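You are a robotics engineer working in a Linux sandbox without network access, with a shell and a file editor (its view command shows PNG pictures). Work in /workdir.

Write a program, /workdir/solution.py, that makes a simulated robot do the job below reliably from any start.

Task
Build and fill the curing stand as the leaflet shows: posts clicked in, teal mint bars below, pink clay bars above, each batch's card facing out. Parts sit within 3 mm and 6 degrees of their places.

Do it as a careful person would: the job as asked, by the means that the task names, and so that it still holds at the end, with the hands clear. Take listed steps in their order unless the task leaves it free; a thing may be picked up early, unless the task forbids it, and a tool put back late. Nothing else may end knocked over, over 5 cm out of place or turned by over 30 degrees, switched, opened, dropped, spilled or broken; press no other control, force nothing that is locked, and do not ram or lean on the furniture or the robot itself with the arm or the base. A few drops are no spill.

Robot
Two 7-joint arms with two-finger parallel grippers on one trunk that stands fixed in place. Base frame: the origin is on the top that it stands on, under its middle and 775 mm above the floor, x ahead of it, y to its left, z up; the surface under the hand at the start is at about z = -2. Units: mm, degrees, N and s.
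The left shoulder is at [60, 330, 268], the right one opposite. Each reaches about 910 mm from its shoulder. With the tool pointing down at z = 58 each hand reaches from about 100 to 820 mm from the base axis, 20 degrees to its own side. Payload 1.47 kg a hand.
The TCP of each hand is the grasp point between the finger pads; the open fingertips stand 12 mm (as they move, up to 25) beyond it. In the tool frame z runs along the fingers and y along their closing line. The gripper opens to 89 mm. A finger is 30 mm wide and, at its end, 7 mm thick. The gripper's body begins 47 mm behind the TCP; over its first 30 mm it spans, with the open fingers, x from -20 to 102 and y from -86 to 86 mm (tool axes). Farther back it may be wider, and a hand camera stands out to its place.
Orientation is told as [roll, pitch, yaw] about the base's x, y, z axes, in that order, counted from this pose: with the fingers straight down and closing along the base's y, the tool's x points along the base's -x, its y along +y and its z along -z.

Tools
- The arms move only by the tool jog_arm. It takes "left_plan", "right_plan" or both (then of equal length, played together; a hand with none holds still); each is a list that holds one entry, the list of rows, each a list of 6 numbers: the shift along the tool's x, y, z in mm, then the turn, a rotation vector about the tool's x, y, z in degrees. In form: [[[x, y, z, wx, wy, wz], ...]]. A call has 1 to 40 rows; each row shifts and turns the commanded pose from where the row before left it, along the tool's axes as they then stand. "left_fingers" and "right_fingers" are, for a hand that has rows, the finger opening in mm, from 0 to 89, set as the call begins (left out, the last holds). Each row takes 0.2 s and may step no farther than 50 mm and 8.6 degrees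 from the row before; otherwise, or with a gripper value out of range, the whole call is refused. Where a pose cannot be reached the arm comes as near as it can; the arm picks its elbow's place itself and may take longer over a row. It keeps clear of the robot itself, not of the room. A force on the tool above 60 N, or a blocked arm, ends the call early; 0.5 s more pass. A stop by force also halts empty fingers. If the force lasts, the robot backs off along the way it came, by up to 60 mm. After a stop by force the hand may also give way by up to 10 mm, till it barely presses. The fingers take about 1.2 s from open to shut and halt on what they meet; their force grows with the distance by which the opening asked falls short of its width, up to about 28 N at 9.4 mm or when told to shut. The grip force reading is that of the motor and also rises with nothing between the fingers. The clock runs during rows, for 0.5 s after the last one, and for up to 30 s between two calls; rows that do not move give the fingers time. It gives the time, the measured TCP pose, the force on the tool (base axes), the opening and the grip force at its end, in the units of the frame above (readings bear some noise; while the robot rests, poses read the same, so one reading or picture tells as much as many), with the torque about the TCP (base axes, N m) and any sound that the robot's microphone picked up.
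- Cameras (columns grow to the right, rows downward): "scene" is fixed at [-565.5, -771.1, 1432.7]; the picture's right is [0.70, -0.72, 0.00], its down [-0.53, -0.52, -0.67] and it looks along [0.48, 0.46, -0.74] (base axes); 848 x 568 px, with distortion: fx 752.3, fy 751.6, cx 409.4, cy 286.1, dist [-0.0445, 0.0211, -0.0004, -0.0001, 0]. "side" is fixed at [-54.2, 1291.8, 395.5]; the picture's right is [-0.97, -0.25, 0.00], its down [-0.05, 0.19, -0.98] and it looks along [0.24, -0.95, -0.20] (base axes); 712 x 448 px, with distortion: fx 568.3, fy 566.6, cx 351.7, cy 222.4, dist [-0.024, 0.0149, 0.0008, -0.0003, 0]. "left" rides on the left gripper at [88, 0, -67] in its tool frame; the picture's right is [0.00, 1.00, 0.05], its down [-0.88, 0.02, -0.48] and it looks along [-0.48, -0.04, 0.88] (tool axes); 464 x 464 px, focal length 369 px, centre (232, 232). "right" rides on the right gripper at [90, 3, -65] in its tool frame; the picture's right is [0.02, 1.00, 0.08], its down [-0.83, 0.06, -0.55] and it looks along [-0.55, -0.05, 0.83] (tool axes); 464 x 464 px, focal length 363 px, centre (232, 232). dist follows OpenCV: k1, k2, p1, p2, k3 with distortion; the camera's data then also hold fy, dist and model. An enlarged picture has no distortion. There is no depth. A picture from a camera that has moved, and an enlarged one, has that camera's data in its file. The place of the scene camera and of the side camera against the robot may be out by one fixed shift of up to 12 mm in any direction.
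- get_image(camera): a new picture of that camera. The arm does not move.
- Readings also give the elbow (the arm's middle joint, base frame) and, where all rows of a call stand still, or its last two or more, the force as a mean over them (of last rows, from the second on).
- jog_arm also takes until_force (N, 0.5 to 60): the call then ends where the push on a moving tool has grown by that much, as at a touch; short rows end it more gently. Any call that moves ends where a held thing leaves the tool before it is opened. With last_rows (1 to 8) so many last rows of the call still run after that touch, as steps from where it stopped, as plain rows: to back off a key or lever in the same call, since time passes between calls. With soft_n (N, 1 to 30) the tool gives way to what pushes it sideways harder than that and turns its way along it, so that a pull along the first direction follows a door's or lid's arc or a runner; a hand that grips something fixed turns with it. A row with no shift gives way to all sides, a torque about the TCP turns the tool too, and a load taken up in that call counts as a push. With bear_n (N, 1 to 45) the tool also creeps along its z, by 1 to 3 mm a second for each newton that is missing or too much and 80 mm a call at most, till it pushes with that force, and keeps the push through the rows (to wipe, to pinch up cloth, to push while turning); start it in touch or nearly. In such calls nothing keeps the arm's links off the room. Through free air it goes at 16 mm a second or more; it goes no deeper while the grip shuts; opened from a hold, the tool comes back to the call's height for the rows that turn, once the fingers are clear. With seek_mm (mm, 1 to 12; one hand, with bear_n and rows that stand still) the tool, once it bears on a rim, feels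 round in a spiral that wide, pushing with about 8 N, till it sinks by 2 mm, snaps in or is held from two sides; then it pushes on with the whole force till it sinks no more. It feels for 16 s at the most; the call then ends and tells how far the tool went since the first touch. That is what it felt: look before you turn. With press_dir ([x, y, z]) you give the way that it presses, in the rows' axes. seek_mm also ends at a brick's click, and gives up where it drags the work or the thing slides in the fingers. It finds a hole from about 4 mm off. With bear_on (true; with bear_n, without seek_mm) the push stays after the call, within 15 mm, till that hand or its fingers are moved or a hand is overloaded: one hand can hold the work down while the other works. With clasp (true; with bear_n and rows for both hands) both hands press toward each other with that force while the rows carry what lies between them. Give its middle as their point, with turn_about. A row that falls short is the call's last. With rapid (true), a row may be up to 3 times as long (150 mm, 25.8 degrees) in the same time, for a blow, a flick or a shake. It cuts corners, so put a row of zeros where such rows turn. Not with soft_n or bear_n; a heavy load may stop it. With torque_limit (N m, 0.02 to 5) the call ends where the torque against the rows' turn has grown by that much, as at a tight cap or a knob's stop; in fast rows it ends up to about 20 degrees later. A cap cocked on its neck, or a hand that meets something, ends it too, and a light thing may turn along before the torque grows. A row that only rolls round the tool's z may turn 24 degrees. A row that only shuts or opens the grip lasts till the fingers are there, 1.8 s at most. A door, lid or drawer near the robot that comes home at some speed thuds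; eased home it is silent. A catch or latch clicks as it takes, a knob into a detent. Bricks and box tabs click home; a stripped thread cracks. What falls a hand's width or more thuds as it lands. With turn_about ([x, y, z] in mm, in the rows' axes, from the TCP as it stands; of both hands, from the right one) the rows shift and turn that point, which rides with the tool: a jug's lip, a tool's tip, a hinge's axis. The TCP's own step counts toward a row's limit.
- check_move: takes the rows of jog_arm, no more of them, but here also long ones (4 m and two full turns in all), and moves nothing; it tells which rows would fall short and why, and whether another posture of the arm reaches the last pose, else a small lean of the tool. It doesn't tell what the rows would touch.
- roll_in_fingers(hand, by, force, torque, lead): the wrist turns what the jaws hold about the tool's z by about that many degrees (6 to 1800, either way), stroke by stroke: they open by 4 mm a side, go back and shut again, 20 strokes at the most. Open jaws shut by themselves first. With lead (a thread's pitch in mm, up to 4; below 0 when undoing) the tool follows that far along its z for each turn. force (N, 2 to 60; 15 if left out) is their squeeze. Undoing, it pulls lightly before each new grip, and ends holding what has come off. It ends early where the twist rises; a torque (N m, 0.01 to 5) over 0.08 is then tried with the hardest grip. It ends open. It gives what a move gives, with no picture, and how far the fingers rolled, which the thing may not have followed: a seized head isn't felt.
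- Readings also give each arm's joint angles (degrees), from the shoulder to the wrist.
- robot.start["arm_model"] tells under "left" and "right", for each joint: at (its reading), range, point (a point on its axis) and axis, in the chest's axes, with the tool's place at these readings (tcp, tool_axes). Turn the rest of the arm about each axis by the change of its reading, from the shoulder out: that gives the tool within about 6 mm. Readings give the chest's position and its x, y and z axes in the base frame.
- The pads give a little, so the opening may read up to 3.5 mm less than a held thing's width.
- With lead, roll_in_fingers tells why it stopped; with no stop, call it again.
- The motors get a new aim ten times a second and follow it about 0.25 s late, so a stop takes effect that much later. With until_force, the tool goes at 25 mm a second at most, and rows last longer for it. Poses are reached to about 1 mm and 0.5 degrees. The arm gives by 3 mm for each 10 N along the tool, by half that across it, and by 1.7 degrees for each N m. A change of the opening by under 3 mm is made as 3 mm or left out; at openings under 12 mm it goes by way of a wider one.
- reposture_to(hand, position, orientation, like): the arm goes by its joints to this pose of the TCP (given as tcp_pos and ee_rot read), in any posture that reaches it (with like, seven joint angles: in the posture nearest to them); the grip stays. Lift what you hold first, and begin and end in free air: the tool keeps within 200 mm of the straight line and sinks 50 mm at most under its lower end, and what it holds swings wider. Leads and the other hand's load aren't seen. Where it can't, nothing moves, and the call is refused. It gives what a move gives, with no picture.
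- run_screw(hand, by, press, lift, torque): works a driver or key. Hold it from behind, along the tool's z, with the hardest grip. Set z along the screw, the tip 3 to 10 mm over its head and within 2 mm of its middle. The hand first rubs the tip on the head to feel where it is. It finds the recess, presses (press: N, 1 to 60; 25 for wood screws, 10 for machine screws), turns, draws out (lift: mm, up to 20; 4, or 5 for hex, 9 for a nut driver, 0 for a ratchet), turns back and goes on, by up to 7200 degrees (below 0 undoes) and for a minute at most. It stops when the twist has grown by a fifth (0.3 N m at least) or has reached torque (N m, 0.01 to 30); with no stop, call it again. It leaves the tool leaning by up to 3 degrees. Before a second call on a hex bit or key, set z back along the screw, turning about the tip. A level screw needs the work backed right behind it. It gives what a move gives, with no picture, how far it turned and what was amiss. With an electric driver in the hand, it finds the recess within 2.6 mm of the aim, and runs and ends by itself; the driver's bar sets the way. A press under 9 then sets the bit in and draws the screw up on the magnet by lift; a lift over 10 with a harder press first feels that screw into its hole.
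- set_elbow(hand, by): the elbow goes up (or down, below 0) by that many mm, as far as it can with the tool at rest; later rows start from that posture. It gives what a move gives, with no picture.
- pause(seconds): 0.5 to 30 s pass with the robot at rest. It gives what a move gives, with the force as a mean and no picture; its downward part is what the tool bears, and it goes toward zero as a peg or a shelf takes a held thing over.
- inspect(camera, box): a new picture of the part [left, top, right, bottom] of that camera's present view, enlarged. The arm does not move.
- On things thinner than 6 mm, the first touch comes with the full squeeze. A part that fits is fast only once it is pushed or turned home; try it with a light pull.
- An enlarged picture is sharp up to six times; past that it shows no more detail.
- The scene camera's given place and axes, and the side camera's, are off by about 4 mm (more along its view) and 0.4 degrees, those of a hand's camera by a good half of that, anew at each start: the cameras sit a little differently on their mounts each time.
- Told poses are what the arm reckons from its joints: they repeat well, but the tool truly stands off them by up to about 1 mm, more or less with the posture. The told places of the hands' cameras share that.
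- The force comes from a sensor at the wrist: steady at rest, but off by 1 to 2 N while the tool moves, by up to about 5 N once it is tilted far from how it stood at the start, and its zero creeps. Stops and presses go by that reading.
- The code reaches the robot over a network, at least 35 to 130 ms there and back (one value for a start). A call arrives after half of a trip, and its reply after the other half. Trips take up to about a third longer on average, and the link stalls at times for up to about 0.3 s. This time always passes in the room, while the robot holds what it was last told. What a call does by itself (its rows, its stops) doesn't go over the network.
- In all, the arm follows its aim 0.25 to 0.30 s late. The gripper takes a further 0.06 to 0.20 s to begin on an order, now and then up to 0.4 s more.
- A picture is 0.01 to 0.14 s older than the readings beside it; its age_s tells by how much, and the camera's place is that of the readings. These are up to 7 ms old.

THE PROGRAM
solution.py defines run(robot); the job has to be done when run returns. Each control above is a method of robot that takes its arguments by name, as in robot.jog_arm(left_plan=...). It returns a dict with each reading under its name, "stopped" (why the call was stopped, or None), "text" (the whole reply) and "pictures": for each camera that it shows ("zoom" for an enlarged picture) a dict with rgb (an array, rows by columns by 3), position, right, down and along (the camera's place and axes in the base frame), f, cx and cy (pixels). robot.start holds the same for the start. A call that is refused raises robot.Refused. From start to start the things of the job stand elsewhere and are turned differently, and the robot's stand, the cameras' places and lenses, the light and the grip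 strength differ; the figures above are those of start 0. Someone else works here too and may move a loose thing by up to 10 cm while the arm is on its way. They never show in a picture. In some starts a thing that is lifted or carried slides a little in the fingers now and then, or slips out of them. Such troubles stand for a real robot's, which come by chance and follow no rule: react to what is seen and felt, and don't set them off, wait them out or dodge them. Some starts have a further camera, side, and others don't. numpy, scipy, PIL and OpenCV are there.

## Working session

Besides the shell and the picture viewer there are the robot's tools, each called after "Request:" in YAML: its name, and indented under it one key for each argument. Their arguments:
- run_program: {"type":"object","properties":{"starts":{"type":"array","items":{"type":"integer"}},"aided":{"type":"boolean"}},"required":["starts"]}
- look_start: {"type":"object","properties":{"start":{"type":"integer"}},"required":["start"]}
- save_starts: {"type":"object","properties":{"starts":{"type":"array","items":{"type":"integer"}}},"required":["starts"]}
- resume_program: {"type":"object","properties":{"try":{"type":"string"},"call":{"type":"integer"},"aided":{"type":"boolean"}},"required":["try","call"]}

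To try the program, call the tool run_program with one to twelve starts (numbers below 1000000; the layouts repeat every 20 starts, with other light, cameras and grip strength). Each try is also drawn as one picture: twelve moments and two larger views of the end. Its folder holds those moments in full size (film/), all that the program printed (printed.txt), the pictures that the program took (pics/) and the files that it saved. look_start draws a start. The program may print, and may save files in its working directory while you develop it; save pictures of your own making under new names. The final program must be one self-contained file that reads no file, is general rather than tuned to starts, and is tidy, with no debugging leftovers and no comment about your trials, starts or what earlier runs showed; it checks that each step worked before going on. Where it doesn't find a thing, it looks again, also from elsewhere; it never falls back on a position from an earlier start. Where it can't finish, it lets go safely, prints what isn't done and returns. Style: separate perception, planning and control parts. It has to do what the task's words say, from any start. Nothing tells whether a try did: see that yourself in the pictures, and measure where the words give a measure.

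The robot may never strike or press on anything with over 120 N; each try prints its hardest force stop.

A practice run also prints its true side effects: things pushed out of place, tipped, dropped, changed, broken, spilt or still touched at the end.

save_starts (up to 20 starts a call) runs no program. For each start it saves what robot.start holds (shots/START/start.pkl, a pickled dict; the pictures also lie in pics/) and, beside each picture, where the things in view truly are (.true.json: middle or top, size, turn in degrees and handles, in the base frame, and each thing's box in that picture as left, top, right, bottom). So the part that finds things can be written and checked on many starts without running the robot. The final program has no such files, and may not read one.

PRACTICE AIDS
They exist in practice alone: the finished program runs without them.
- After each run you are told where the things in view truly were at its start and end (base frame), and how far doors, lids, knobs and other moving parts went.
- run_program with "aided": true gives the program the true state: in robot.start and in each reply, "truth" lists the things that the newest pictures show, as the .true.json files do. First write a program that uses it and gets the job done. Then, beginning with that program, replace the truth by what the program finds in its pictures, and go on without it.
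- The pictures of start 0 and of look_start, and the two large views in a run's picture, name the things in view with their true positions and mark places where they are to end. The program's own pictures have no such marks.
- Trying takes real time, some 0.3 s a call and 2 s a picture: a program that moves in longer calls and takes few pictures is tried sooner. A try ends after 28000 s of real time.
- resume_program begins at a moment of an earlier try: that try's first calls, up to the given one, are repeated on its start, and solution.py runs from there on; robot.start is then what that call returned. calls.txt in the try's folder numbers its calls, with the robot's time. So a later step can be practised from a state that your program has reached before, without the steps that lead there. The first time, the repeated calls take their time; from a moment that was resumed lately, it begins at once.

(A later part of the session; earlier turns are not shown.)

```bash
cd /workdir && cat src/22_parts.py src/34_scene.py src/40_seats.py
```

```text
@dataclass
class Edges:
    """Points on edges. On an outline, outward leads away from the part; elsewhere it is zero."""
    points: np.ndarray
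    tangents: np.ndarray
    outward: np.ndarray

    @classmethod
    def join(cls, pieces):
        return cls(*(np.concatenate(column) for column in zip(*(vars(piece).values() for piece in pieces))))

    @classmethod
    def line(cls, start, end, outward=(0, 0, 0), spacing=4.0):
        count = max(2, round(np.linalg.norm(end - start) / spacing))
        points = start + (end - start) * (np.arange(count)[:, None] + 0.8) / (count + 0.6)
        return cls(points, np.tile(unit(end - start), (count, 1)), np.tile(outward, (count, 1)))

    @classmethod
    def circle(cls, centre, radius, count=20):
        angles = np.arange(count) * 2 * np.pi / count
        spokes = np.c_[np.cos(angles), np.sin(angles), np.zeros(count)]
        return cls(centre + radius * spokes, np.cross(EZ, spokes), 0 * spokes)

    @classmethod
    def top_of(cls, box, spacing=4.0):
        corners = box.corners()[[1, 3, 7, 5]]
        return cls.join([cls.line(corners[i - 1], corners[i], spacing=spacing) for i in range(4)])

    @classmethod
    def of_box(cls, box, eye, rounding=0.0, spacing=4.0, creases=True):
        """The edges that an eye sees of a cuboid with rounded edges."""
        eye, half, pieces = apply(inverse(box.pose), eye), box.size / 2 - rounding, []
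        for along, first, second in ((EX, EY, EZ), (EY, EZ, EX), (EZ, EX, EY)):
            for a, b in itertools.product((first, -first), (second, -second)):
                middle = (a + b) * half
                faces_seen = sum((eye - middle) @ face > rounding for face in (a, b))
                outward = unit(np.cross(along, eye - middle)) * (faces_seen == 1)
                outward *= np.sign(outward @ (a + b))
                if faces_seen == 1 or (faces_seen == 2 and creases):
                    middle = middle + rounding * (outward if faces_seen == 1 else unit(a + b))
                    ends = apply(box.pose, [middle - along * half, middle + along * half])
                    pieces.append(cls.line(*ends, box.pose[:3, :3] @ outward, spacing))
        return cls.join(pieces)


def lattice(xs, ys, zs):
    return np.array(list(itertools.product(xs, ys, zs)), float)


@dataclass
class Pinch:
    """A way to hold a part: where the fingertips meet it and along which line they close.

    The part is so wide there, and it reaches so far below that point.
    """
    point: np.ndarray
    axis: np.ndarray
    width: float
    cost: float
    below: float = np.inf


class Shape:
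    """A part as it is drawn, stretched by the scale that is measured on the stand."""
    SOLIDS = []
    PERCH, HEADROOM = 0.0, 90.0
    RESTING = np.array([8.0, 8.0, 0.7, 0.1, 0.1, 10.0])
    SYMMETRIES = LOOKALIKES = [np.eye(4)]
    FREE_STANCES = []

    def __init__(self, scale):
        self.scale = scale
        self.boxes = [self.box(*corners) for corners in self.SOLIDS]

    def box(self, low, high):
        return Box.spanning(np.eye(4), low * self.scale, high * self.scale)

    def circle(self, centre, radius, count=20):
        return Edges.circle(centre * self.scale, radius * self.scale[0], count)

    @cached_property
    def probes(self):
        """Points just inside and just outside of the part."""
        inside = np.concatenate([box.grown(-3.0).surface(22) for box in self.boxes])
        outside = np.concatenate([box.grown(4.0).surface(30) for box in self.boxes])
        return inside, outside[np.min([box.distance(outside) for box in self.boxes], 0) > 3.9]

    def underside(self, pose):
        return min(apply(pose, box.corners())[:, 2].min() for box in self.boxes)


class Bar(Shape):
    """A soap bar on its long edge, with x across its thickness."""
    HEIGHT = 55.0
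    SOLIDS = [((-12.5, -35, -HEIGHT / 2), (12.5, 35, HEIGHT / 2))]
    SYMMETRIES = [np.eye(4), turn(x=180), turn(y=180), turn(z=180)]
    STANCES = [(stance, range(0, 180, 9)) for stance in (np.eye(4), turn(y=90), turn(x=90))]
    FREE_STANCES = [(stance, range(0, 180, 30)) for stance in (np.eye(4), turn(x=90), turn(y=90))]

    def edges(self, eye):
        return Edges.of_box(self.boxes[0], eye, rounding=2.0)

    def pinches(self, up):
        size = self.boxes[0].size
        for axis, width in zip(np.eye(3), size):
            aside = unit(np.cross(up, axis))
            farthest, half_height = max(abs(aside) @ size / 2 - 15, 9), abs(up) @ size / 2
            for along, rise in itertools.product((0, farthest, -farthest), (0, half_height - 15)):
                yield Pinch(along * aside + rise * up, axis, width, abs(along) / 12 + rise / 12, half_height + rise)


class Post(Shape):
    """A round post, from its shoulder down, with the pin above."""
    RADIUS, LENGTH, PIN_RADIUS, PIN_LENGTH = 8.0, 100.0, 4.8, 19.0
    SOLIDS = [((-7.2, -7.2, -LENGTH), (7.2, 7.2, 0)), ((-4.3, -4.3, 0), (4.3, 4.3, PIN_LENGTH))]
    SYMMETRIES = [turn(z=angle) for angle in range(0, 360, 30)]
    CUP = np.array([(-20, -20, 0), (20, 20, 16)])
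    PERCH, HEADROOM = 4.0, 160.0
    STANCES = [(np.eye(4), [0])] + [(turn(y=lean), range(0, 360, step)) for lean, step in ((9, 30), (20, 12), (90, 6))]
    FREE_STANCES = [(np.eye(4), [0]), (turn(y=90), range(0, 360, 90))]

    def edges(self, eye):
        across = unit(np.cross(eye, EZ))
        pieces = [self.circle((0, 0, 0), self.RADIUS), self.circle((0, 0, self.PIN_LENGTH), 2.8, 10),
                  self.circle((0, 0, 1.2 - self.LENGTH), self.RADIUS)]
        for side in (across, -across):
            for radius, low, high in ((self.RADIUS, -self.LENGTH, 0), (self.PIN_RADIUS, 0, 15.7)):
                ends = (radius * side + np.outer([low, high], EZ)) * self.scale
                pieces.append(Edges.line(*ends, side))
        return Edges.join(pieces)

    def pinches(self, up):
        first, across, radius = unit(np.cross(EZ, up + 1e-6 * EX)), up * [1, 1, 0], self.RADIUS * self.scale[0]
        lean = max(np.linalg.norm(across), 0.1)
        for angle, down in itertools.product(range(0, 180, 15), (27, 45, 63)):
            yield Pinch(-down * EZ - (radius - 2.5) * across, apply(turn(z=angle), first), 2 * radius,
                        down / 18 - 1.5, radius / lean - radius + 2.5)

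    @cached_property
    def screens(self):
        return [Box(box.pose, box.size * [0.85, 0.85, 1]) for box in self.boxes]

    @cached_property
    def probes(self):
        heights = np.arange(-80, 0, 15)
        around = np.r_[lattice((-13, 13), [0], heights), lattice([0], (-13, 13), heights), lattice((-9, 9), (-9, 9), [14, 27])]
        return lattice([0], [0], np.arange(-82, 15, 8)) * self.scale, around * self.scale


class Card(Shape):
    """A card above the middle of its lower edge, printed on the side toward -y."""
    WIDTH, HEIGHT = 60.0, 42.0
    SOLIDS = [((-WIDTH / 2, -1.05, 0), (WIDTH / 2, 1.05, HEIGHT))]
    RESTING = np.array([1.0, 0.5, 0.7, 4.0, 0.3, 0.4])

    def edges(self, eye):
        edges = Edges.of_box(self.boxes[0], eye, spacing=3.0)
        return Edges(edges.points, edges.tangents, 0 * edges.outward)

    def pinches(self, up):
        for bite, cost in ((13, 0.0), (9, 1.5)):
            yield Pinch((self.HEIGHT * self.scale[2] - bite) * EZ, EY, self.boxes[0].size[1], cost)


class WaitingCard(Card):
    """A card in the block that it waits in."""
    SOLIDS = Card.SOLIDS + [((-36, -8, -4), (36, 8, 10))]
    RESTING = np.array([8.0, 8.0, 0.7, 3.0, 0.1, 10.0])
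    STANCES = [(np.eye(4), range(0, 180, 3))]

    def edges(self, eye):
        return Edges.join([super().edges(eye), Edges.top_of(self.boxes[1])])

    @cached_property
    def probes(self):
        along = np.arange(-26, 27, 4)
        beside = np.r_[lattice(along[::2], (-8, 8), [self.HEIGHT]), lattice((-42, -37, 37, 42), [0], [self.HEIGHT])]
        return lattice(along, [0], [self.HEIGHT]) * self.scale, beside * self.scale


class Rack(Shape):
    """Two rails with six pockets, and a card holder at the front, toward -y."""
    POCKET_FLOOR, POCKET_DEPTH = 12.0, 9.0
    SLOT_FLOOR, SLOT_MOUTH, SLOT_LINE, SLOT_LENGTH = 4.0, 14.0, -50.0, 61.6
    POCKETS = np.arange(-110.0, 111.0, 44.0)
    CORNERS = lattice((-150, 150), (30, -30), [0])
    SOLIDS = [((-138, 18, 0), (138, 42, 21)), ((-138, -42, 0), (138, -18, 21)), ((-36, -58, 0), (36, -42, 14))]

    @cached_property
    def dividers(self):
        return [self.box((max(x - 6.7, -136.1), side * 18, 12), (min(x + 6.7, 136.1), side * 35.8, 21.15))
                for x in np.arange(-132, 133, 44) for side in (1, -1)]

    @cached_property
    def fences(self):
        return [self.box((-138, side * 37.2, 12), (138, side * 40.5, 20.2)) for side in (1, -1)]

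    @cached_property
    def rails(self):
        return [self.box((-138, side * 18, 0), (138, side * 42, 12)) for side in (1, -1)]

    @cached_property
    def slot(self):
        return self.box((-self.SLOT_LENGTH / 2, self.SLOT_LINE - 1.8, self.SLOT_FLOOR),
                        (self.SLOT_LENGTH / 2, self.SLOT_LINE + 1.8, self.SLOT_MOUTH))

    @cached_property
    def screens(self):
        return self.dividers + self.fences + self.rails + self.boxes[2:]

    @cached_property
    def marks(self):
        return Edges.join([Edges.top_of(box, 6.0) for box in self.dividers] + [Edges.top_of(self.boxes[2])]
                          + [Edges.top_of(self.slot, 2.5)])


class Shelf(Rack):
    """The upper shelf, above the middle of its underside."""
    SOLIDS = Rack.SOLIDS + [((side * 138, -42, 0), (side * 163, 42, 12)) for side in (1, -1)]
    HEADROOM = 30.0
    LOOKALIKES = [np.eye(4), turn(z=180)]
    STANCES = [(np.eye(4), range(0, 180, 3))]

    def edges(self, eye):
        holes = [self.circle(corner + 12 * EZ, 5.5, 16) for corner in self.CORNERS]
        frame = [Edges.of_box(box, eye, spacing=9.0) for box in self.rails + self.boxes[3:]]
        return Edges.join([self.marks] + holes + frame)

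    def pinches(self, up):
        for middle, width, cost in ((30, 24, 0.0), (-38, 40, 1.5)):
            yield Pinch(np.array([0, middle * self.scale[1], 4.0]), EY, width * self.scale[1], cost)

    @cached_property
    def probes(self):
        inside = np.r_[lattice(np.linspace(-132, 132, 9), (-35, -25, 25, 35), [10]), lattice((-150, 150), (-12, 12), [10])]
        outside = np.r_[lattice((-125, -90, -55, 55, 90, 125), (-52, -7, 7, 52), [10]), lattice((-172, 172), (-25, 0, 25), [10])]
        return inside * self.scale, outside * self.scale


class Base(Rack):
    """The lower rack, above the middle of the board that is screwed to the table."""
    THICKNESS, SOCKET_DEPTH = 14.0, 14.0
    SOLIDS = Rack.SOLIDS + [((-175, -68, -THICKNESS), (175, 68, 0))]

    def edges(self, eye):
        rings = [self.circle(corner + self.SOCKET_DEPTH * EZ, radius, 24) for corner in self.CORNERS for radius in (11.8, 9.7)]
        screws = [self.circle(spot, 3.6, 12) for spot in lattice((-163, 163), (-57, 57), [0.7])]
        board = Edges.of_box(self.boxes[3], eye, rounding=2.5, spacing=7.0, creases=False)
        return Edges.join([self.marks, board] + rings + screws)

    @cached_property
    def probes(self):
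        outside = np.r_[lattice(np.arange(-160, 161, 40), (-75, 75), [-7]), lattice((-182, 182), np.arange(-60, 61, 20), [-7])]
        return lattice(np.linspace(-169, 169, 6), (-63, 0, 63), [-2]) * self.scale, outside * self.scale


class Fingertips:
    """The edges of the fingers that their own camera sees, in the tool frame."""
    LINES = [((-11, 0, -1.5), (11, 0, -1.5), 1.5), ((-14.3, 0, -4), (-14.3, 0, -28), 2.0),
             ((14.4, 2.8, -0.6), (14.4, 5.3, -0.6), 0.3), ((9, 12.6, -9), (9, 12.6, -28), 4.0)]
    boxes = []

    def __init__(self, opening):
        self.corner = np.array([0, opening / 2, fingertip_depth(opening)])

    def edges(self, eye):
        return Edges.join([Edges.line((self.corner + start) * side, (self.corner + end) * side, spacing=spacing)
                           for start, end, spacing in self.LINES for side in ((1, 1, 1), (1, -1, 1))])


@dataclass(eq=False)
class Thing:
    """A part at its place. Its colour is one of those that Colours knows."""
    name: str
    shape: Shape
    colour: str
    pose: np.ndarray = None

    @property
    def boxes(self):
        return [box.moved(self.pose) for box in self.shape.boxes]

    @property
    def screens(self):
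        """The cuboids that hide what lies behind the thing."""
        return [box.moved(self.pose) for box in getattr(self.shape, "screens", self.shape.boxes)]

    @property
    def position(self):
        return origin(self.pose)

    @property
    def middle(self):
        return origin(self.boxes[0].pose)

    def at(self, pose):
        return Thing(self.name, self.shape, self.colour, pose)


# ======================================================================================
# Perception: the scene
# ======================================================================================

PARTS = {"upper shelf": (Shelf, "wood", 1), "mint bar": (Bar, "mint", 6), "clay bar": (Bar, "clay", 6),
         "post": (Post, "brown", 4), "mint card": (Card, "streak", 1), "clay card": (Card, "streak", 1)}


class Scene:
    """What is known about the table and the things on it."""

    def __init__(self, base):
        self.base, self.scale = base, base.shape.scale
        self.ground = base.pose @ shift(z=-Base.THICKNESS * self.scale[2])
        self.floor = origin(self.ground)[2]
        self.things, self.seated, self.clutter = [], [], []
        self.last_seen = None
        # Until the table has been surveyed, the arms keep out of all space in which something may stand.
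        self.table = Box.spanning(self.ground, (-900, -700, -40), (900, 400, 135))
        self.fixtures = [Box.spanning(self.ground, (-270, front, 0), (270, 400, top)) for front, top in ((130, 230), (190, 320))]
        self.wall = Box.spanning(self.ground, (-1500, 330, 0), (1500, 600, 1500))

    def survey(self, views):
        self.table = find_table(views, self.ground)
        back = apply(inverse(self.ground), self.table.corners())[:, 1].max()
        self.wall = Box.spanning(self.ground, (-1500, back, 0), (1500, back + 200, 1500))
        self.fixtures = find_leaflet(views, self.ground)
        self.find_missing(views)
        self.find_missing(views, tumbled=True)
        feet = [apply(inverse(self.ground) @ post.pose, -Post.LENGTH * self.scale * EZ) for post in self.named("post")]
        cups = [Box.spanning(self.ground @ shift(*foot[:2]), *Post.CUP * self.scale) for foot in feet]
        self.clutter = cups + find_clutter(views, self.area(170), self.screens() + [cup.grown(10) for cup in cups])

    def named(self, name):
        return [thing for thing in self.things if thing.name == name]

    def missing(self):
        """How many things of each name have no known place."""
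        counts = {name: count - len(self.named(name)) for name, (_, _, count) in PARTS.items()}
        return {name: count for name, count in counts.items() if count > 0}

    def obstacles(self, without=None):
        things = [self.base] + [thing for thing in self.things if thing is not without]
        return Obstacles([self.table, self.wall] + self.fixtures + self.clutter + [box for thing in things for box in thing.boxes])

    @contextmanager
    def without(self, thing):
        """The scene as it would be if the thing were gone."""
        self.things.remove(thing)
        yield
        self.things.append(thing)

    def screens(self, without=None):
        things = [thing for thing in [self.base] + self.things if thing is not without]
        return self.fixtures + [box for thing in things for box in thing.screens]

    def area(self, height, around=None):
        """The space over the table, or over its part around a point."""
        corners = apply(inverse(self.ground), self.table.corners())[:, :2]
        low, high = corners.min(0) + 12, corners.max(0) - 12
        if around is not None:
            middle = np.clip(apply(inverse(self.ground), around)[:2], low, high)
            low, high = np.maximum(low, middle - 230), np.minimum(high, middle + 230)
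        return Box.spanning(self.ground, (*low, -4), (*high, height))

    def bears(self, thing):
        """Whether a thing rests on the table or on another thing, rather than in it or in the air."""
        height = thing.shape.underside(thing.pose) - self.floor
        return height > -5 and (height < 20 or overlap(thing.boxes, self.screens(thing)) > -4)

    def find_missing(self, views, around=None, tumbled=False):
        for name, count in self.missing().items():
            shape, colour, _ = PARTS[name]
            kind = Thing(name, shape(self.scale), colour)
            if shape is Card:
                self.find_cards(views, around)
            elif tumbled:
                self.add(search(kind, views, self.area(260, around), None, self, count))
            else:
                floor = self.floor + shape.PERCH * self.scale[2]
                self.add(search(kind, views, self.area(shape.HEADROOM, around), floor, self, count))

    def find_cards(self, views, around):
        kind = Thing("card", WaitingCard(self.scale), "streak")
        count = sum(PARTS[name][0] is Card for name in self.missing())
        for found in search(kind, views, self.area(70, around), self.floor, self, count) if count else []:
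            batch, pose = read_card(found, views, self.screens())
            if f"{batch} card" in self.missing():
                self.add([Thing(f"{batch} card", found.shape, found.colour, pose)])

    def add(self, things):
        """Notes things that were found, and drops the clutter that they had been taken for."""
        self.things += things
        for thing in things:
            self.clutter = [box for box in self.clutter
                            if box.size[2] < 30 or np.linalg.norm((origin(box.pose) - thing.middle)[:2]) > 30]

    def is_roofed(self, thing):
        """Whether a thing is part of the stand and has the upper shelf over it."""
        return thing in self.seated and any(shelf in self.seated and thing.position[2] < shelf.position[2] + 2
                                            for shelf in self.named("upper shelf") if shelf is not thing)

    def confirm(self, thing, views, needed=0.5):
        """Updates the place of a thing that the views should show, or forgets it if it is not there."""
        screens = self.screens(thing)
        views = [view for view in views if in_sight(thing, view, screens) > 0.3]
        if len(views) < 1 + (thing in self.seated) or self.is_roofed(thing):
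            return
        rating, fitted = best_fit(thing, views, screens, (thing.shape.RESTING, LOOSE if len(views) > 1 else ASKEW))
        if thing in self.seated:
            in_place = staying(thing, views, screens)
            if in_place > 0.45 or (rating < max(in_place + 0.4, 0.7) and presence(thing, views) > -0.2):
                return
            self.seated.remove(thing)
        if rating < needed:
            self.lose(thing)
        elif rating > 0.45:
            thing.pose = fitted.pose

    def lose(self, thing):
        self.things.remove(thing)
        self.last_seen = thing.position

    def take(self, thing):
        """Notes that a thing has left its place."""
        if isinstance(thing.shape, WaitingCard):
            self.clutter.append(thing.boxes[1])
            thing.shape = Card(self.scale)
        self.lose(thing)


# ======================================================================================
# Planning: where the parts belong
# ======================================================================================

@dataclass(eq=False)
class Seat:
    """A place for a part of that name, on a rack or on the table. The part goes so deep into it."""
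    name: str
    pose: np.ndarray
    rack: Thing = None
    depth: float = 0.0

    def misfit(self, thing):
        """How far a thing is from sitting here, as a share of 3 mm or of 6 degrees."""
        tilt = min(np.linalg.norm(step_between(self.pose @ turned, thing.pose)[3:]) for turned in thing.shape.SYMMETRIES)
        if isinstance(thing.shape, Post):
            tilt = angle_between(thing.pose[:3, 2], EZ)
        return max(np.linalg.norm(thing.position - origin(self.pose)) / 3, tilt / 6)


def seats_for(name, scene):
    """The places that the leaflet shows for the parts of that name."""
    racks = scene.named("upper shelf") if name.startswith("clay") else [scene.base]
    points, depth = {Bar: (lattice(Rack.POCKETS, [0], [Rack.POCKET_FLOOR + Bar.HEIGHT / 2]), Rack.POCKET_DEPTH),
                     Card: (lattice([0], [Rack.SLOT_LINE], [Rack.SLOT_FLOOR]), Rack.SLOT_MOUTH - Rack.SLOT_FLOOR),
                     Post: (Rack.CORNERS + Post.LENGTH * EZ, Base.SOCKET_DEPTH),
                     Shelf: (lattice([0], [0], [Post.LENGTH]), Post.PIN_LENGTH)}[PARTS[name][0]]
    return [Seat(name, rack.pose @ shift(*point * scene.scale), rack, depth * scene.scale[2])
            for rack in racks for point in points]
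```

Request:
run_program:
  starts: [7,14,15,16,17,18,19]
  aided: true

```text
start 7: the program ran to its end; ended at 1022 s after 595 calls; force stops 0; side effects: none; picture: runs/020_start7/film.png
truly, at the start (base frame, mm): upper shelf middle [214.0, 93.0, 7.0], turned 3.0 degrees; mint soap bar middle [351.0, -109.0, 24.0], turned 98.0 degrees; mint soap bar middle [428.0, 342.0, 24.0], turned -109.0 degrees; mint soap bar middle [300.0, 452.0, 24.0], turned -6.0 degrees; mint soap bar middle [430.0, 438.0, 24.0], turned 34.0 degrees; mint soap bar middle [341.0, -381.0, 24.0], turned -40.0 degrees; mint soap bar middle [400.0, -236.0, 24.0], turned 34.0 degrees; mint card middle [509.0, 473.0, 21.0], turned -89.0 degrees; clay soap bar middle [301.0, -268.0, 24.0], turned -141.0 degrees; clay soap bar middle [305.0, 278.0, 24.0], turned 115.0 degrees; clay soap bar middle [719.0, 372.0, 24.0], turned -113.0 degrees; clay soap bar middle [510.0, -516.0, 24.0], turned -151.0 degrees; clay soap bar middle [604.0, -426.0, 24.0], turned 107.0 degrees; clay soap bar middle [413.0, 279.0, 24.0], turned -150.0 degrees; clay card middle [519.0, -391.0, 21.0], turned -89.0 degrees; shelf post middle [559.0, 309.0, 60.0], turned -89.0 degrees
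truly, at the end (base frame, mm): upper shelf middle [494.0, 40.0, 121.0], turned -89.0 degrees; mint soap bar middle [504.0, -24.0, 50.0], turned 90.0 degrees; mint soap bar middle [502.0, 107.0, 50.0], turned -89.0 degrees; mint soap bar middle [502.0, 63.0, 50.0], turned 91.0 degrees; mint soap bar middle [501.0, 151.0, 50.0], turned -89.0 degrees; mint soap bar middle [504.0, 18.0, 50.0], turned -89.0 degrees; mint soap bar middle [504.0, -69.0, 50.0], turned 91.0 degrees; mint card middle [452.0, 40.0, 35.0], turned -89.0 degrees; clay soap bar middle [503.0, 63.0, 150.0], turned -90.0 degrees; clay soap bar middle [501.0, 106.0, 150.0], turned 91.0 degrees; clay soap bar middle [503.0, 18.0, 150.0], turned -90.0 degrees; clay soap bar middle [503.0, -70.0, 150.0], turned 91.0 degrees; clay soap bar middle [503.0, -26.0, 150.0], turned -89.0 degrees; clay soap bar middle [501.0, 151.0, 150.0], turned 91.0 degrees; clay card middle [452.0, 40.0, 136.0], turned -89.0 degrees; shelf post middle [531.0, 192.0, 70.0], turned -6.0 degrees

start 14: the program ran to its end; ended at 1584 s after 1003 calls; force stops 0; side effects: none; picture: runs/020_start14/film.png
truly, at the start (base frame, mm): upper shelf middle [219.0, 188.0, 8.0], turned -92.0 degrees; mint soap bar middle [356.0, 398.0, 10.0], turned 121.0 degrees; mint soap bar middle [70.0, -86.0, 25.0], turned -47.0 degrees; mint soap bar middle [332.0, -153.0, 25.0], turned 84.0 degrees; mint soap bar middle [305.0, 460.0, 10.0], turned 125.0 degrees; mint soap bar middle [314.0, 200.0, 25.0], turned 157.0 degrees; mint soap bar middle [393.0, 585.0, 25.0], turned 53.0 degrees; mint card middle [426.0, 511.0, 22.0], turned -91.0 degrees; clay soap bar middle [67.0, 464.0, 25.0], turned 119.0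 degrees; clay soap bar middle [340.0, -54.0, 25.0], turned 44.0 degrees; clay soap bar middle [249.0, 469.0, 25.0], turned -16.0 degrees; clay soap bar middle [538.0, -151.0, 25.0], turned 3.0 degrees; clay soap bar middle [320.0, -292.0, 25.0], turned 34.0 degrees; clay card middle [408.0, -228.0, 22.0], turned -91.0 degrees; shelf post middle [464.0, 364.0, 60.0], turned -91.0 degrees; shelf post middle [466.0, 433.0, 60.0], turned -91.0 degrees
truly, at the end (base frame, mm): upper shelf middle [401.0, 142.0, 121.0], turned -91.0 degrees; mint soap bar middle [406.0, 76.0, 50.0], turned -91.0 degrees; mint soap bar middle [410.0, 207.0, 50.0], turned 89.0 degrees; mint soap bar middle [405.0, 33.0, 50.0], turned 89.0 degrees; mint soap bar middle [408.0, 119.0, 50.0], turned -91.0 degrees; mint soap bar middle [408.0, 163.0, 50.0], turned -92.0 degrees; mint soap bar middle [410.0, 250.0, 50.0], turned -91.0 degrees; mint card middle [358.0, 143.0, 36.0], turned -92.0 degrees; clay soap bar middle [410.0, 207.0, 150.0], turned 89.0 degrees; clay soap bar middle [409.0, 163.0, 150.0], turned -92.0 degrees; clay soap bar middle [411.0, 250.0, 150.0], turned -92.0 degrees; clay soap bar middle [409.0, 119.0, 150.0], turned 89.0 degrees; clay soap bar middle [407.0, 75.0, 150.0], turned -91.0 degrees; clay soap bar middle [406.0, 32.0, 150.0], turned -91.0 degrees; clay card middle [361.0, 143.0, 135.0], turned -91.0 degrees; shelf post middle [375.0, -6.0, 70.0], turned 153.0 degrees

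start 15: the program ran to its end; ended at 881 s after 529 calls; force stops 0; side effects: none; picture: runs/020_start15/film.png
truly, at the start (base frame, mm): upper shelf middle [337.0, -36.0, 7.0], turned 89.0 degrees; mint soap bar middle [352.0, 434.0, 25.0], turned -168.0 degrees; mint soap bar middle [634.0, 313.0, 25.0], turned 4.0 degrees; mint soap bar middle [778.0, 368.0, 25.0], turned -28.0 degrees; mint soap bar middle [422.0, -260.0, 25.0], turned -7.0 degrees; mint soap bar middle [309.0, 286.0, 25.0], turned 101.0 degrees; mint soap bar middle [338.0, -305.0, 25.0], turned -28.0 degrees; mint card middle [533.0, 418.0, 23.0], turned -96.0 degrees; clay soap bar middle [369.0, 178.0, 25.0], turned 126.0 degrees; clay soap bar middle [584.0, -363.0, 25.0], turned 80.0 degrees; clay soap bar middle [177.0, -298.0, 25.0], turned 92.0 degrees; clay soap bar middle [457.0, 316.0, 25.0], turned 32.0 degrees; clay soap bar middle [252.0, -320.0, 25.0], turned -61.0 degrees; clay card middle [449.0, -413.0, 23.0], turned -96.0 degrees; shelf post middle [567.0, 254.0, 64.0], turned -96.0 degrees; shelf post middle [574.0, 323.0, 64.0], turned -96.0 degrees
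truly, at the end (base frame, mm): upper shelf middle [472.0, 4.0, 129.0], turned -96.0 degrees; mint soap bar middle [490.0, 112.0, 53.0], turned 84.0 degrees; mint soap bar middle [473.0, -62.0, 53.0], turned 84.0 degrees; mint soap bar middle [482.0, 25.0, 53.0], turned 84.0 degrees; mint soap bar middle [468.0, -105.0, 53.0], turned 84.0 degrees; mint soap bar middle [479.0, -19.0, 53.0], turned -96.0 degrees; mint soap bar middle [486.0, 68.0, 53.0], turned -96.0 degrees; mint card middle [430.0, 9.0, 37.0], turned -96.0 degrees; clay soap bar middle [478.0, -19.0, 160.0], turned 84.0 degrees; clay soap bar middle [490.0, 111.0, 160.0], turned -96.0 degrees; clay soap bar middle [469.0, -106.0, 160.0], turned -96.0 degrees; clay soap bar middle [473.0, -61.0, 160.0], turned -96.0 degrees; clay soap bar middle [487.0, 68.0, 160.0], turned 84.0 degrees; clay soap bar middle [483.0, 25.0, 160.0], turned -96.0 degrees; clay card middle [431.0, 8.0, 144.0], turned -96.0 degrees; shelf post middle [466.0, 154.0, 74.0], turned 57.0 degrees

start 16: the program ran to its end; ended at 860 s after 509 calls; force stops 0; side effects: none; picture: runs/020_start16/film.png
truly, at the start (base frame, mm): upper shelf middle [293.0, -249.0, 6.0], turned 123.0 degrees; mint soap bar middle [117.0, -75.0, 23.0], turned 34.0 degrees; mint soap bar middle [586.0, -420.0, 23.0], turned 95.0 degrees; mint soap bar middle [834.0, -255.0, 23.0], turned 144.0 degrees; mint soap bar middle [77.0, 72.0, 23.0], turned -46.0 degrees; mint soap bar middle [147.0, 194.0, 23.0], turned 0.0 degrees; mint soap bar middle [649.0, -530.0, 23.0], turned -175.0 degrees; mint card middle [196.0, 239.0, 21.0], turned -45.0 degrees; clay soap bar middle [465.0, -182.0, 23.0], turned 30.0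 degrees; clay soap bar middle [303.0, 391.0, 23.0], turned 128.0 degrees; clay soap bar middle [19.0, 155.0, 23.0], turned -101.0 degrees; clay soap bar middle [593.0, -288.0, 23.0], turned 122.0 degrees; clay soap bar middle [253.0, 133.0, 23.0], turned 101.0 degrees; clay soap bar middle [510.0, -356.0, 23.0], turned -122.0 degrees; clay card middle [786.0, -361.0, 21.0], turned -45.0 degrees; shelf post middle [344.0, 156.0, 61.0], turned -45.0 degrees
truly, at the end (base frame, mm): upper shelf middle [479.0, -74.0, 124.0], turned -45.0 degrees; mint soap bar middle [469.0, -52.0, 50.0], turned 134.0 degrees; mint soap bar middle [404.0, 12.0, 50.0], turned 135.0 degrees; mint soap bar middle [532.0, -118.0, 50.0], turned 135.0 degrees; mint soap bar middle [563.0, -149.0, 50.0], turned 134.0 degrees; mint soap bar middle [501.0, -85.0, 50.0], turned 135.0 degrees; mint soap bar middle [436.0, -20.0, 50.0], turned -46.0 degrees; mint card middle [447.0, -106.0, 35.0], turned -46.0 degrees; clay soap bar middle [564.0, -149.0, 154.0], turned 134.0 degrees; clay soap bar middle [532.0, -117.0, 154.0], turned -46.0 degrees; clay soap bar middle [501.0, -85.0, 154.0], turned -46.0 degrees; clay soap bar middle [470.0, -52.0, 154.0], turned -45.0 degrees; clay soap bar middle [437.0, -20.0, 154.0], turned -46.0 degrees; clay soap bar middle [405.0, 12.0, 154.0], turned 134.0 degrees; clay card middle [447.0, -105.0, 139.0], turned -46.0 degrees; shelf post middle [397.0, 64.0, 71.0], turned 12.0 degrees

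start 17: the program ran to its end; ended at 905 s after 536 calls; force stops 0; side effects: none; picture: runs/020_start17/film.png
truly, at the start (base frame, mm): upper shelf middle [218.0, 134.0, 4.0], turned 67.0 degrees; mint soap bar middle [318.0, 336.0, 23.0], turned 120.0 degrees; mint soap bar middle [109.0, -92.0, 23.0], turned -52.0 degrees; mint soap bar middle [307.0, 517.0, 23.0], turned -85.0 degrees; mint soap bar middle [268.0, -171.0, 23.0], turned 9.0 degrees; mint soap bar middle [395.0, 630.0, 23.0], turned 75.0 degrees; mint soap bar middle [351.0, -89.0, 23.0], turned 67.0 degrees; mint card middle [529.0, 514.0, 21.0], turned -95.0 degrees; clay soap bar middle [418.0, 327.0, 23.0], turned 116.0 degrees; clay soap bar middle [404.0, -222.0, 23.0], turned -109.0 degrees; clay soap bar middle [357.0, 440.0, 23.0], turned -14.0 degrees; clay soap bar middle [534.0, 598.0, 23.0], turned -59.0 degrees; clay soap bar middle [177.0, -246.0, 23.0], turned -147.0 degrees; clay soap bar middle [600.0, -264.0, 23.0], turned -75.0 degrees; clay card middle [458.0, -310.0, 21.0], turned -95.0 degrees; shelf post middle [563.0, 352.0, 64.0], turned -95.0 degrees
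truly, at the end (base frame, mm): upper shelf middle [476.0, 103.0, 132.0], turned -95.0 degrees; mint soap bar middle [477.0, 39.0, 52.0], turned 85.0 degrees; mint soap bar middle [493.0, 212.0, 52.0], turned -95.0 degrees; mint soap bar middle [485.0, 125.0, 52.0], turned -96.0 degrees; mint soap bar middle [489.0, 168.0, 52.0], turned 85.0 degrees; mint soap bar middle [474.0, -4.0, 52.0], turned 85.0 degrees; mint card middle [433.0, 108.0, 36.0], turned -95.0 degrees; clay soap bar middle [486.0, 124.0, 164.0], turned -95.0 degrees; clay soap bar middle [475.0, -5.0, 164.0], turned 86.0 degrees; clay soap bar middle [492.0, 210.0, 164.0], turned 86.0 degrees; clay soap bar middle [489.0, 167.0, 164.0], turned -94.0 degrees; clay soap bar middle [482.0, 80.0, 164.0], turned 85.0 degrees; clay soap bar middle [479.0, 38.0, 164.0], turned -95.0 degrees; clay card middle [434.0, 107.0, 148.0], turned -95.0 degrees; shelf post middle [466.0, 253.0, 75.0], turned -59.0 degrees; shelf post middle [525.0, 248.0, 75.0], turned 117.0 degrees

start 18: the program ran to its end; ended at 1104 s after 639 calls; force stops 0; side effects: none; picture: runs/020_start18/film.png
truly, at the start (base frame, mm): upper shelf middle [294.0, -121.0, 9.0], turned -86.0 degrees; mint soap bar middle [368.0, 311.0, 26.0], turned 48.0 degrees; mint soap bar middle [291.0, -492.0, 26.0], turned 65.0 degrees; mint soap bar middle [166.0, -98.0, 26.0], turned 9.0 degrees; mint soap bar middle [261.0, 345.0, 26.0], turned -82.0 degrees; mint soap bar middle [147.0, 264.0, 26.0], turned 105.0 degrees; mint soap bar middle [219.0, 231.0, 26.0], turned -72.0 degrees; mint card middle [461.0, 349.0, 23.0], turned -84.0 degrees; clay soap bar middle [457.0, -443.0, 26.0], turned -90.0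 degrees; clay soap bar middle [374.0, 77.0, 26.0], turned -127.0 degrees; clay soap bar middle [600.0, 328.0, 26.0], turned 137.0 degrees; clay soap bar middle [407.0, -231.0, 26.0], turned -50.0 degrees; clay soap bar middle [752.0, -278.0, 26.0], turned 45.0 degrees; clay soap bar middle [384.0, -425.0, 26.0], turned 156.0 degrees; clay card middle [551.0, -477.0, 23.0], turned -84.0 degrees; shelf post middle [530.0, 196.0, 63.0], turned -84.0 degrees
truly, at the end (base frame, mm): upper shelf middle [487.0, -66.0, 125.0], turned -84.0 degrees; mint soap bar middle [483.0, 45.0, 52.0], turned -84.0 degrees; mint soap bar middle [507.0, -174.0, 52.0], turned 96.0 degrees; mint soap bar middle [498.0, -87.0, 52.0], turned 96.0 degrees; mint soap bar middle [493.0, -43.0, 52.0], turned 96.0 degrees; mint soap bar middle [487.0, 1.0, 52.0], turned -84.0 degrees; mint soap bar middle [501.0, -131.0, 52.0], turned 96.0 degrees; mint card middle [444.0, -71.0, 38.0], turned -84.0 degrees; clay soap bar middle [502.0, -130.0, 155.0], turned -84.0 degrees; clay soap bar middle [497.0, -87.0, 155.0], turned -83.0 degrees; clay soap bar middle [483.0, 45.0, 155.0], turned 96.0 degrees; clay soap bar middle [493.0, -43.0, 155.0], turned -84.0 degrees; clay soap bar middle [488.0, 0.0, 155.0], turned -85.0 degrees; clay soap bar middle [506.0, -175.0, 155.0], turned -84.0 degrees; clay card middle [444.0, -71.0, 140.0], turned -84.0 degrees; shelf post middle [508.0, 88.0, 73.0], turned -12.0 degrees

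start 19: the program ran to its end; ended at 1319 s after 843 calls; force stops 0; side effects: none; picture: runs/020_start19/film.png
truly, at the start (base frame, mm): upper shelf middle [331.0, -219.0, 4.0], turned -90.0 degrees; mint soap bar middle [656.0, -701.0, 23.0], turned 24.0 degrees; mint soap bar middle [169.0, -82.0, 23.0], turned 49.0 degrees; mint soap bar middle [441.0, -516.0, 23.0], turned 63.0 degrees; mint soap bar middle [410.0, -161.0, 23.0], turned -3.0 degrees; mint soap bar middle [719.0, -472.0, 23.0], turned 136.0 degrees; mint soap bar middle [169.0, 19.0, 23.0], turned -14.0 degrees; mint card middle [466.0, 212.0, 20.0], turned -84.0 degrees; clay soap bar middle [431.0, 14.0, 23.0], turned 159.0 degrees; clay soap bar middle [342.0, 249.0, 23.0], turned -84.0 degrees; clay soap bar middle [201.0, -153.0, 23.0], turned 105.0 degrees; clay soap bar middle [370.0, -623.0, 23.0], turned -70.0 degrees; clay soap bar middle [204.0, 252.0, 23.0], turned 72.0 degrees; clay soap bar middle [387.0, -434.0, 23.0], turned -80.0 degrees; clay card middle [554.0, -608.0, 20.0], turned -84.0 degrees; shelf post middle [531.0, 60.0, 62.0], turned -84.0 degrees
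truly, at the end (base frame, mm): upper shelf middle [491.0, -200.0, 128.0], turned -84.0 degrees; mint soap bar middle [492.0, -134.0, 51.0], turned -84.0 degrees; mint soap bar middle [488.0, -91.0, 51.0], turned 96.0 degrees; mint soap bar middle [502.0, -221.0, 51.0], turned 97.0 degrees; mint soap bar middle [511.0, -307.0, 51.0], turned -84.0 degrees; mint soap bar middle [497.0, -178.0, 51.0], turned -84.0 degrees; mint soap bar middle [507.0, -263.0, 51.0], turned -84.0 degrees; mint card middle [450.0, -205.0, 35.0], turned -84.0 degrees; clay soap bar middle [496.0, -178.0, 159.0], turned 97.0 degrees; clay soap bar middle [487.0, -91.0, 159.0], turned 96.0 degrees; clay soap bar middle [492.0, -134.0, 159.0], turned 96.0 degrees; clay soap bar middle [506.0, -264.0, 159.0], turned -84.0 degrees; clay soap bar middle [510.0, -307.0, 159.0], turned 96.0 degrees; clay soap bar middle [502.0, -221.0, 159.0], turned -83.0 degrees; clay card middle [449.0, -205.0, 143.0], turned -84.0 degrees; shelf post middle [544.0, -343.0, 72.0], turned 1.0 degrees
```

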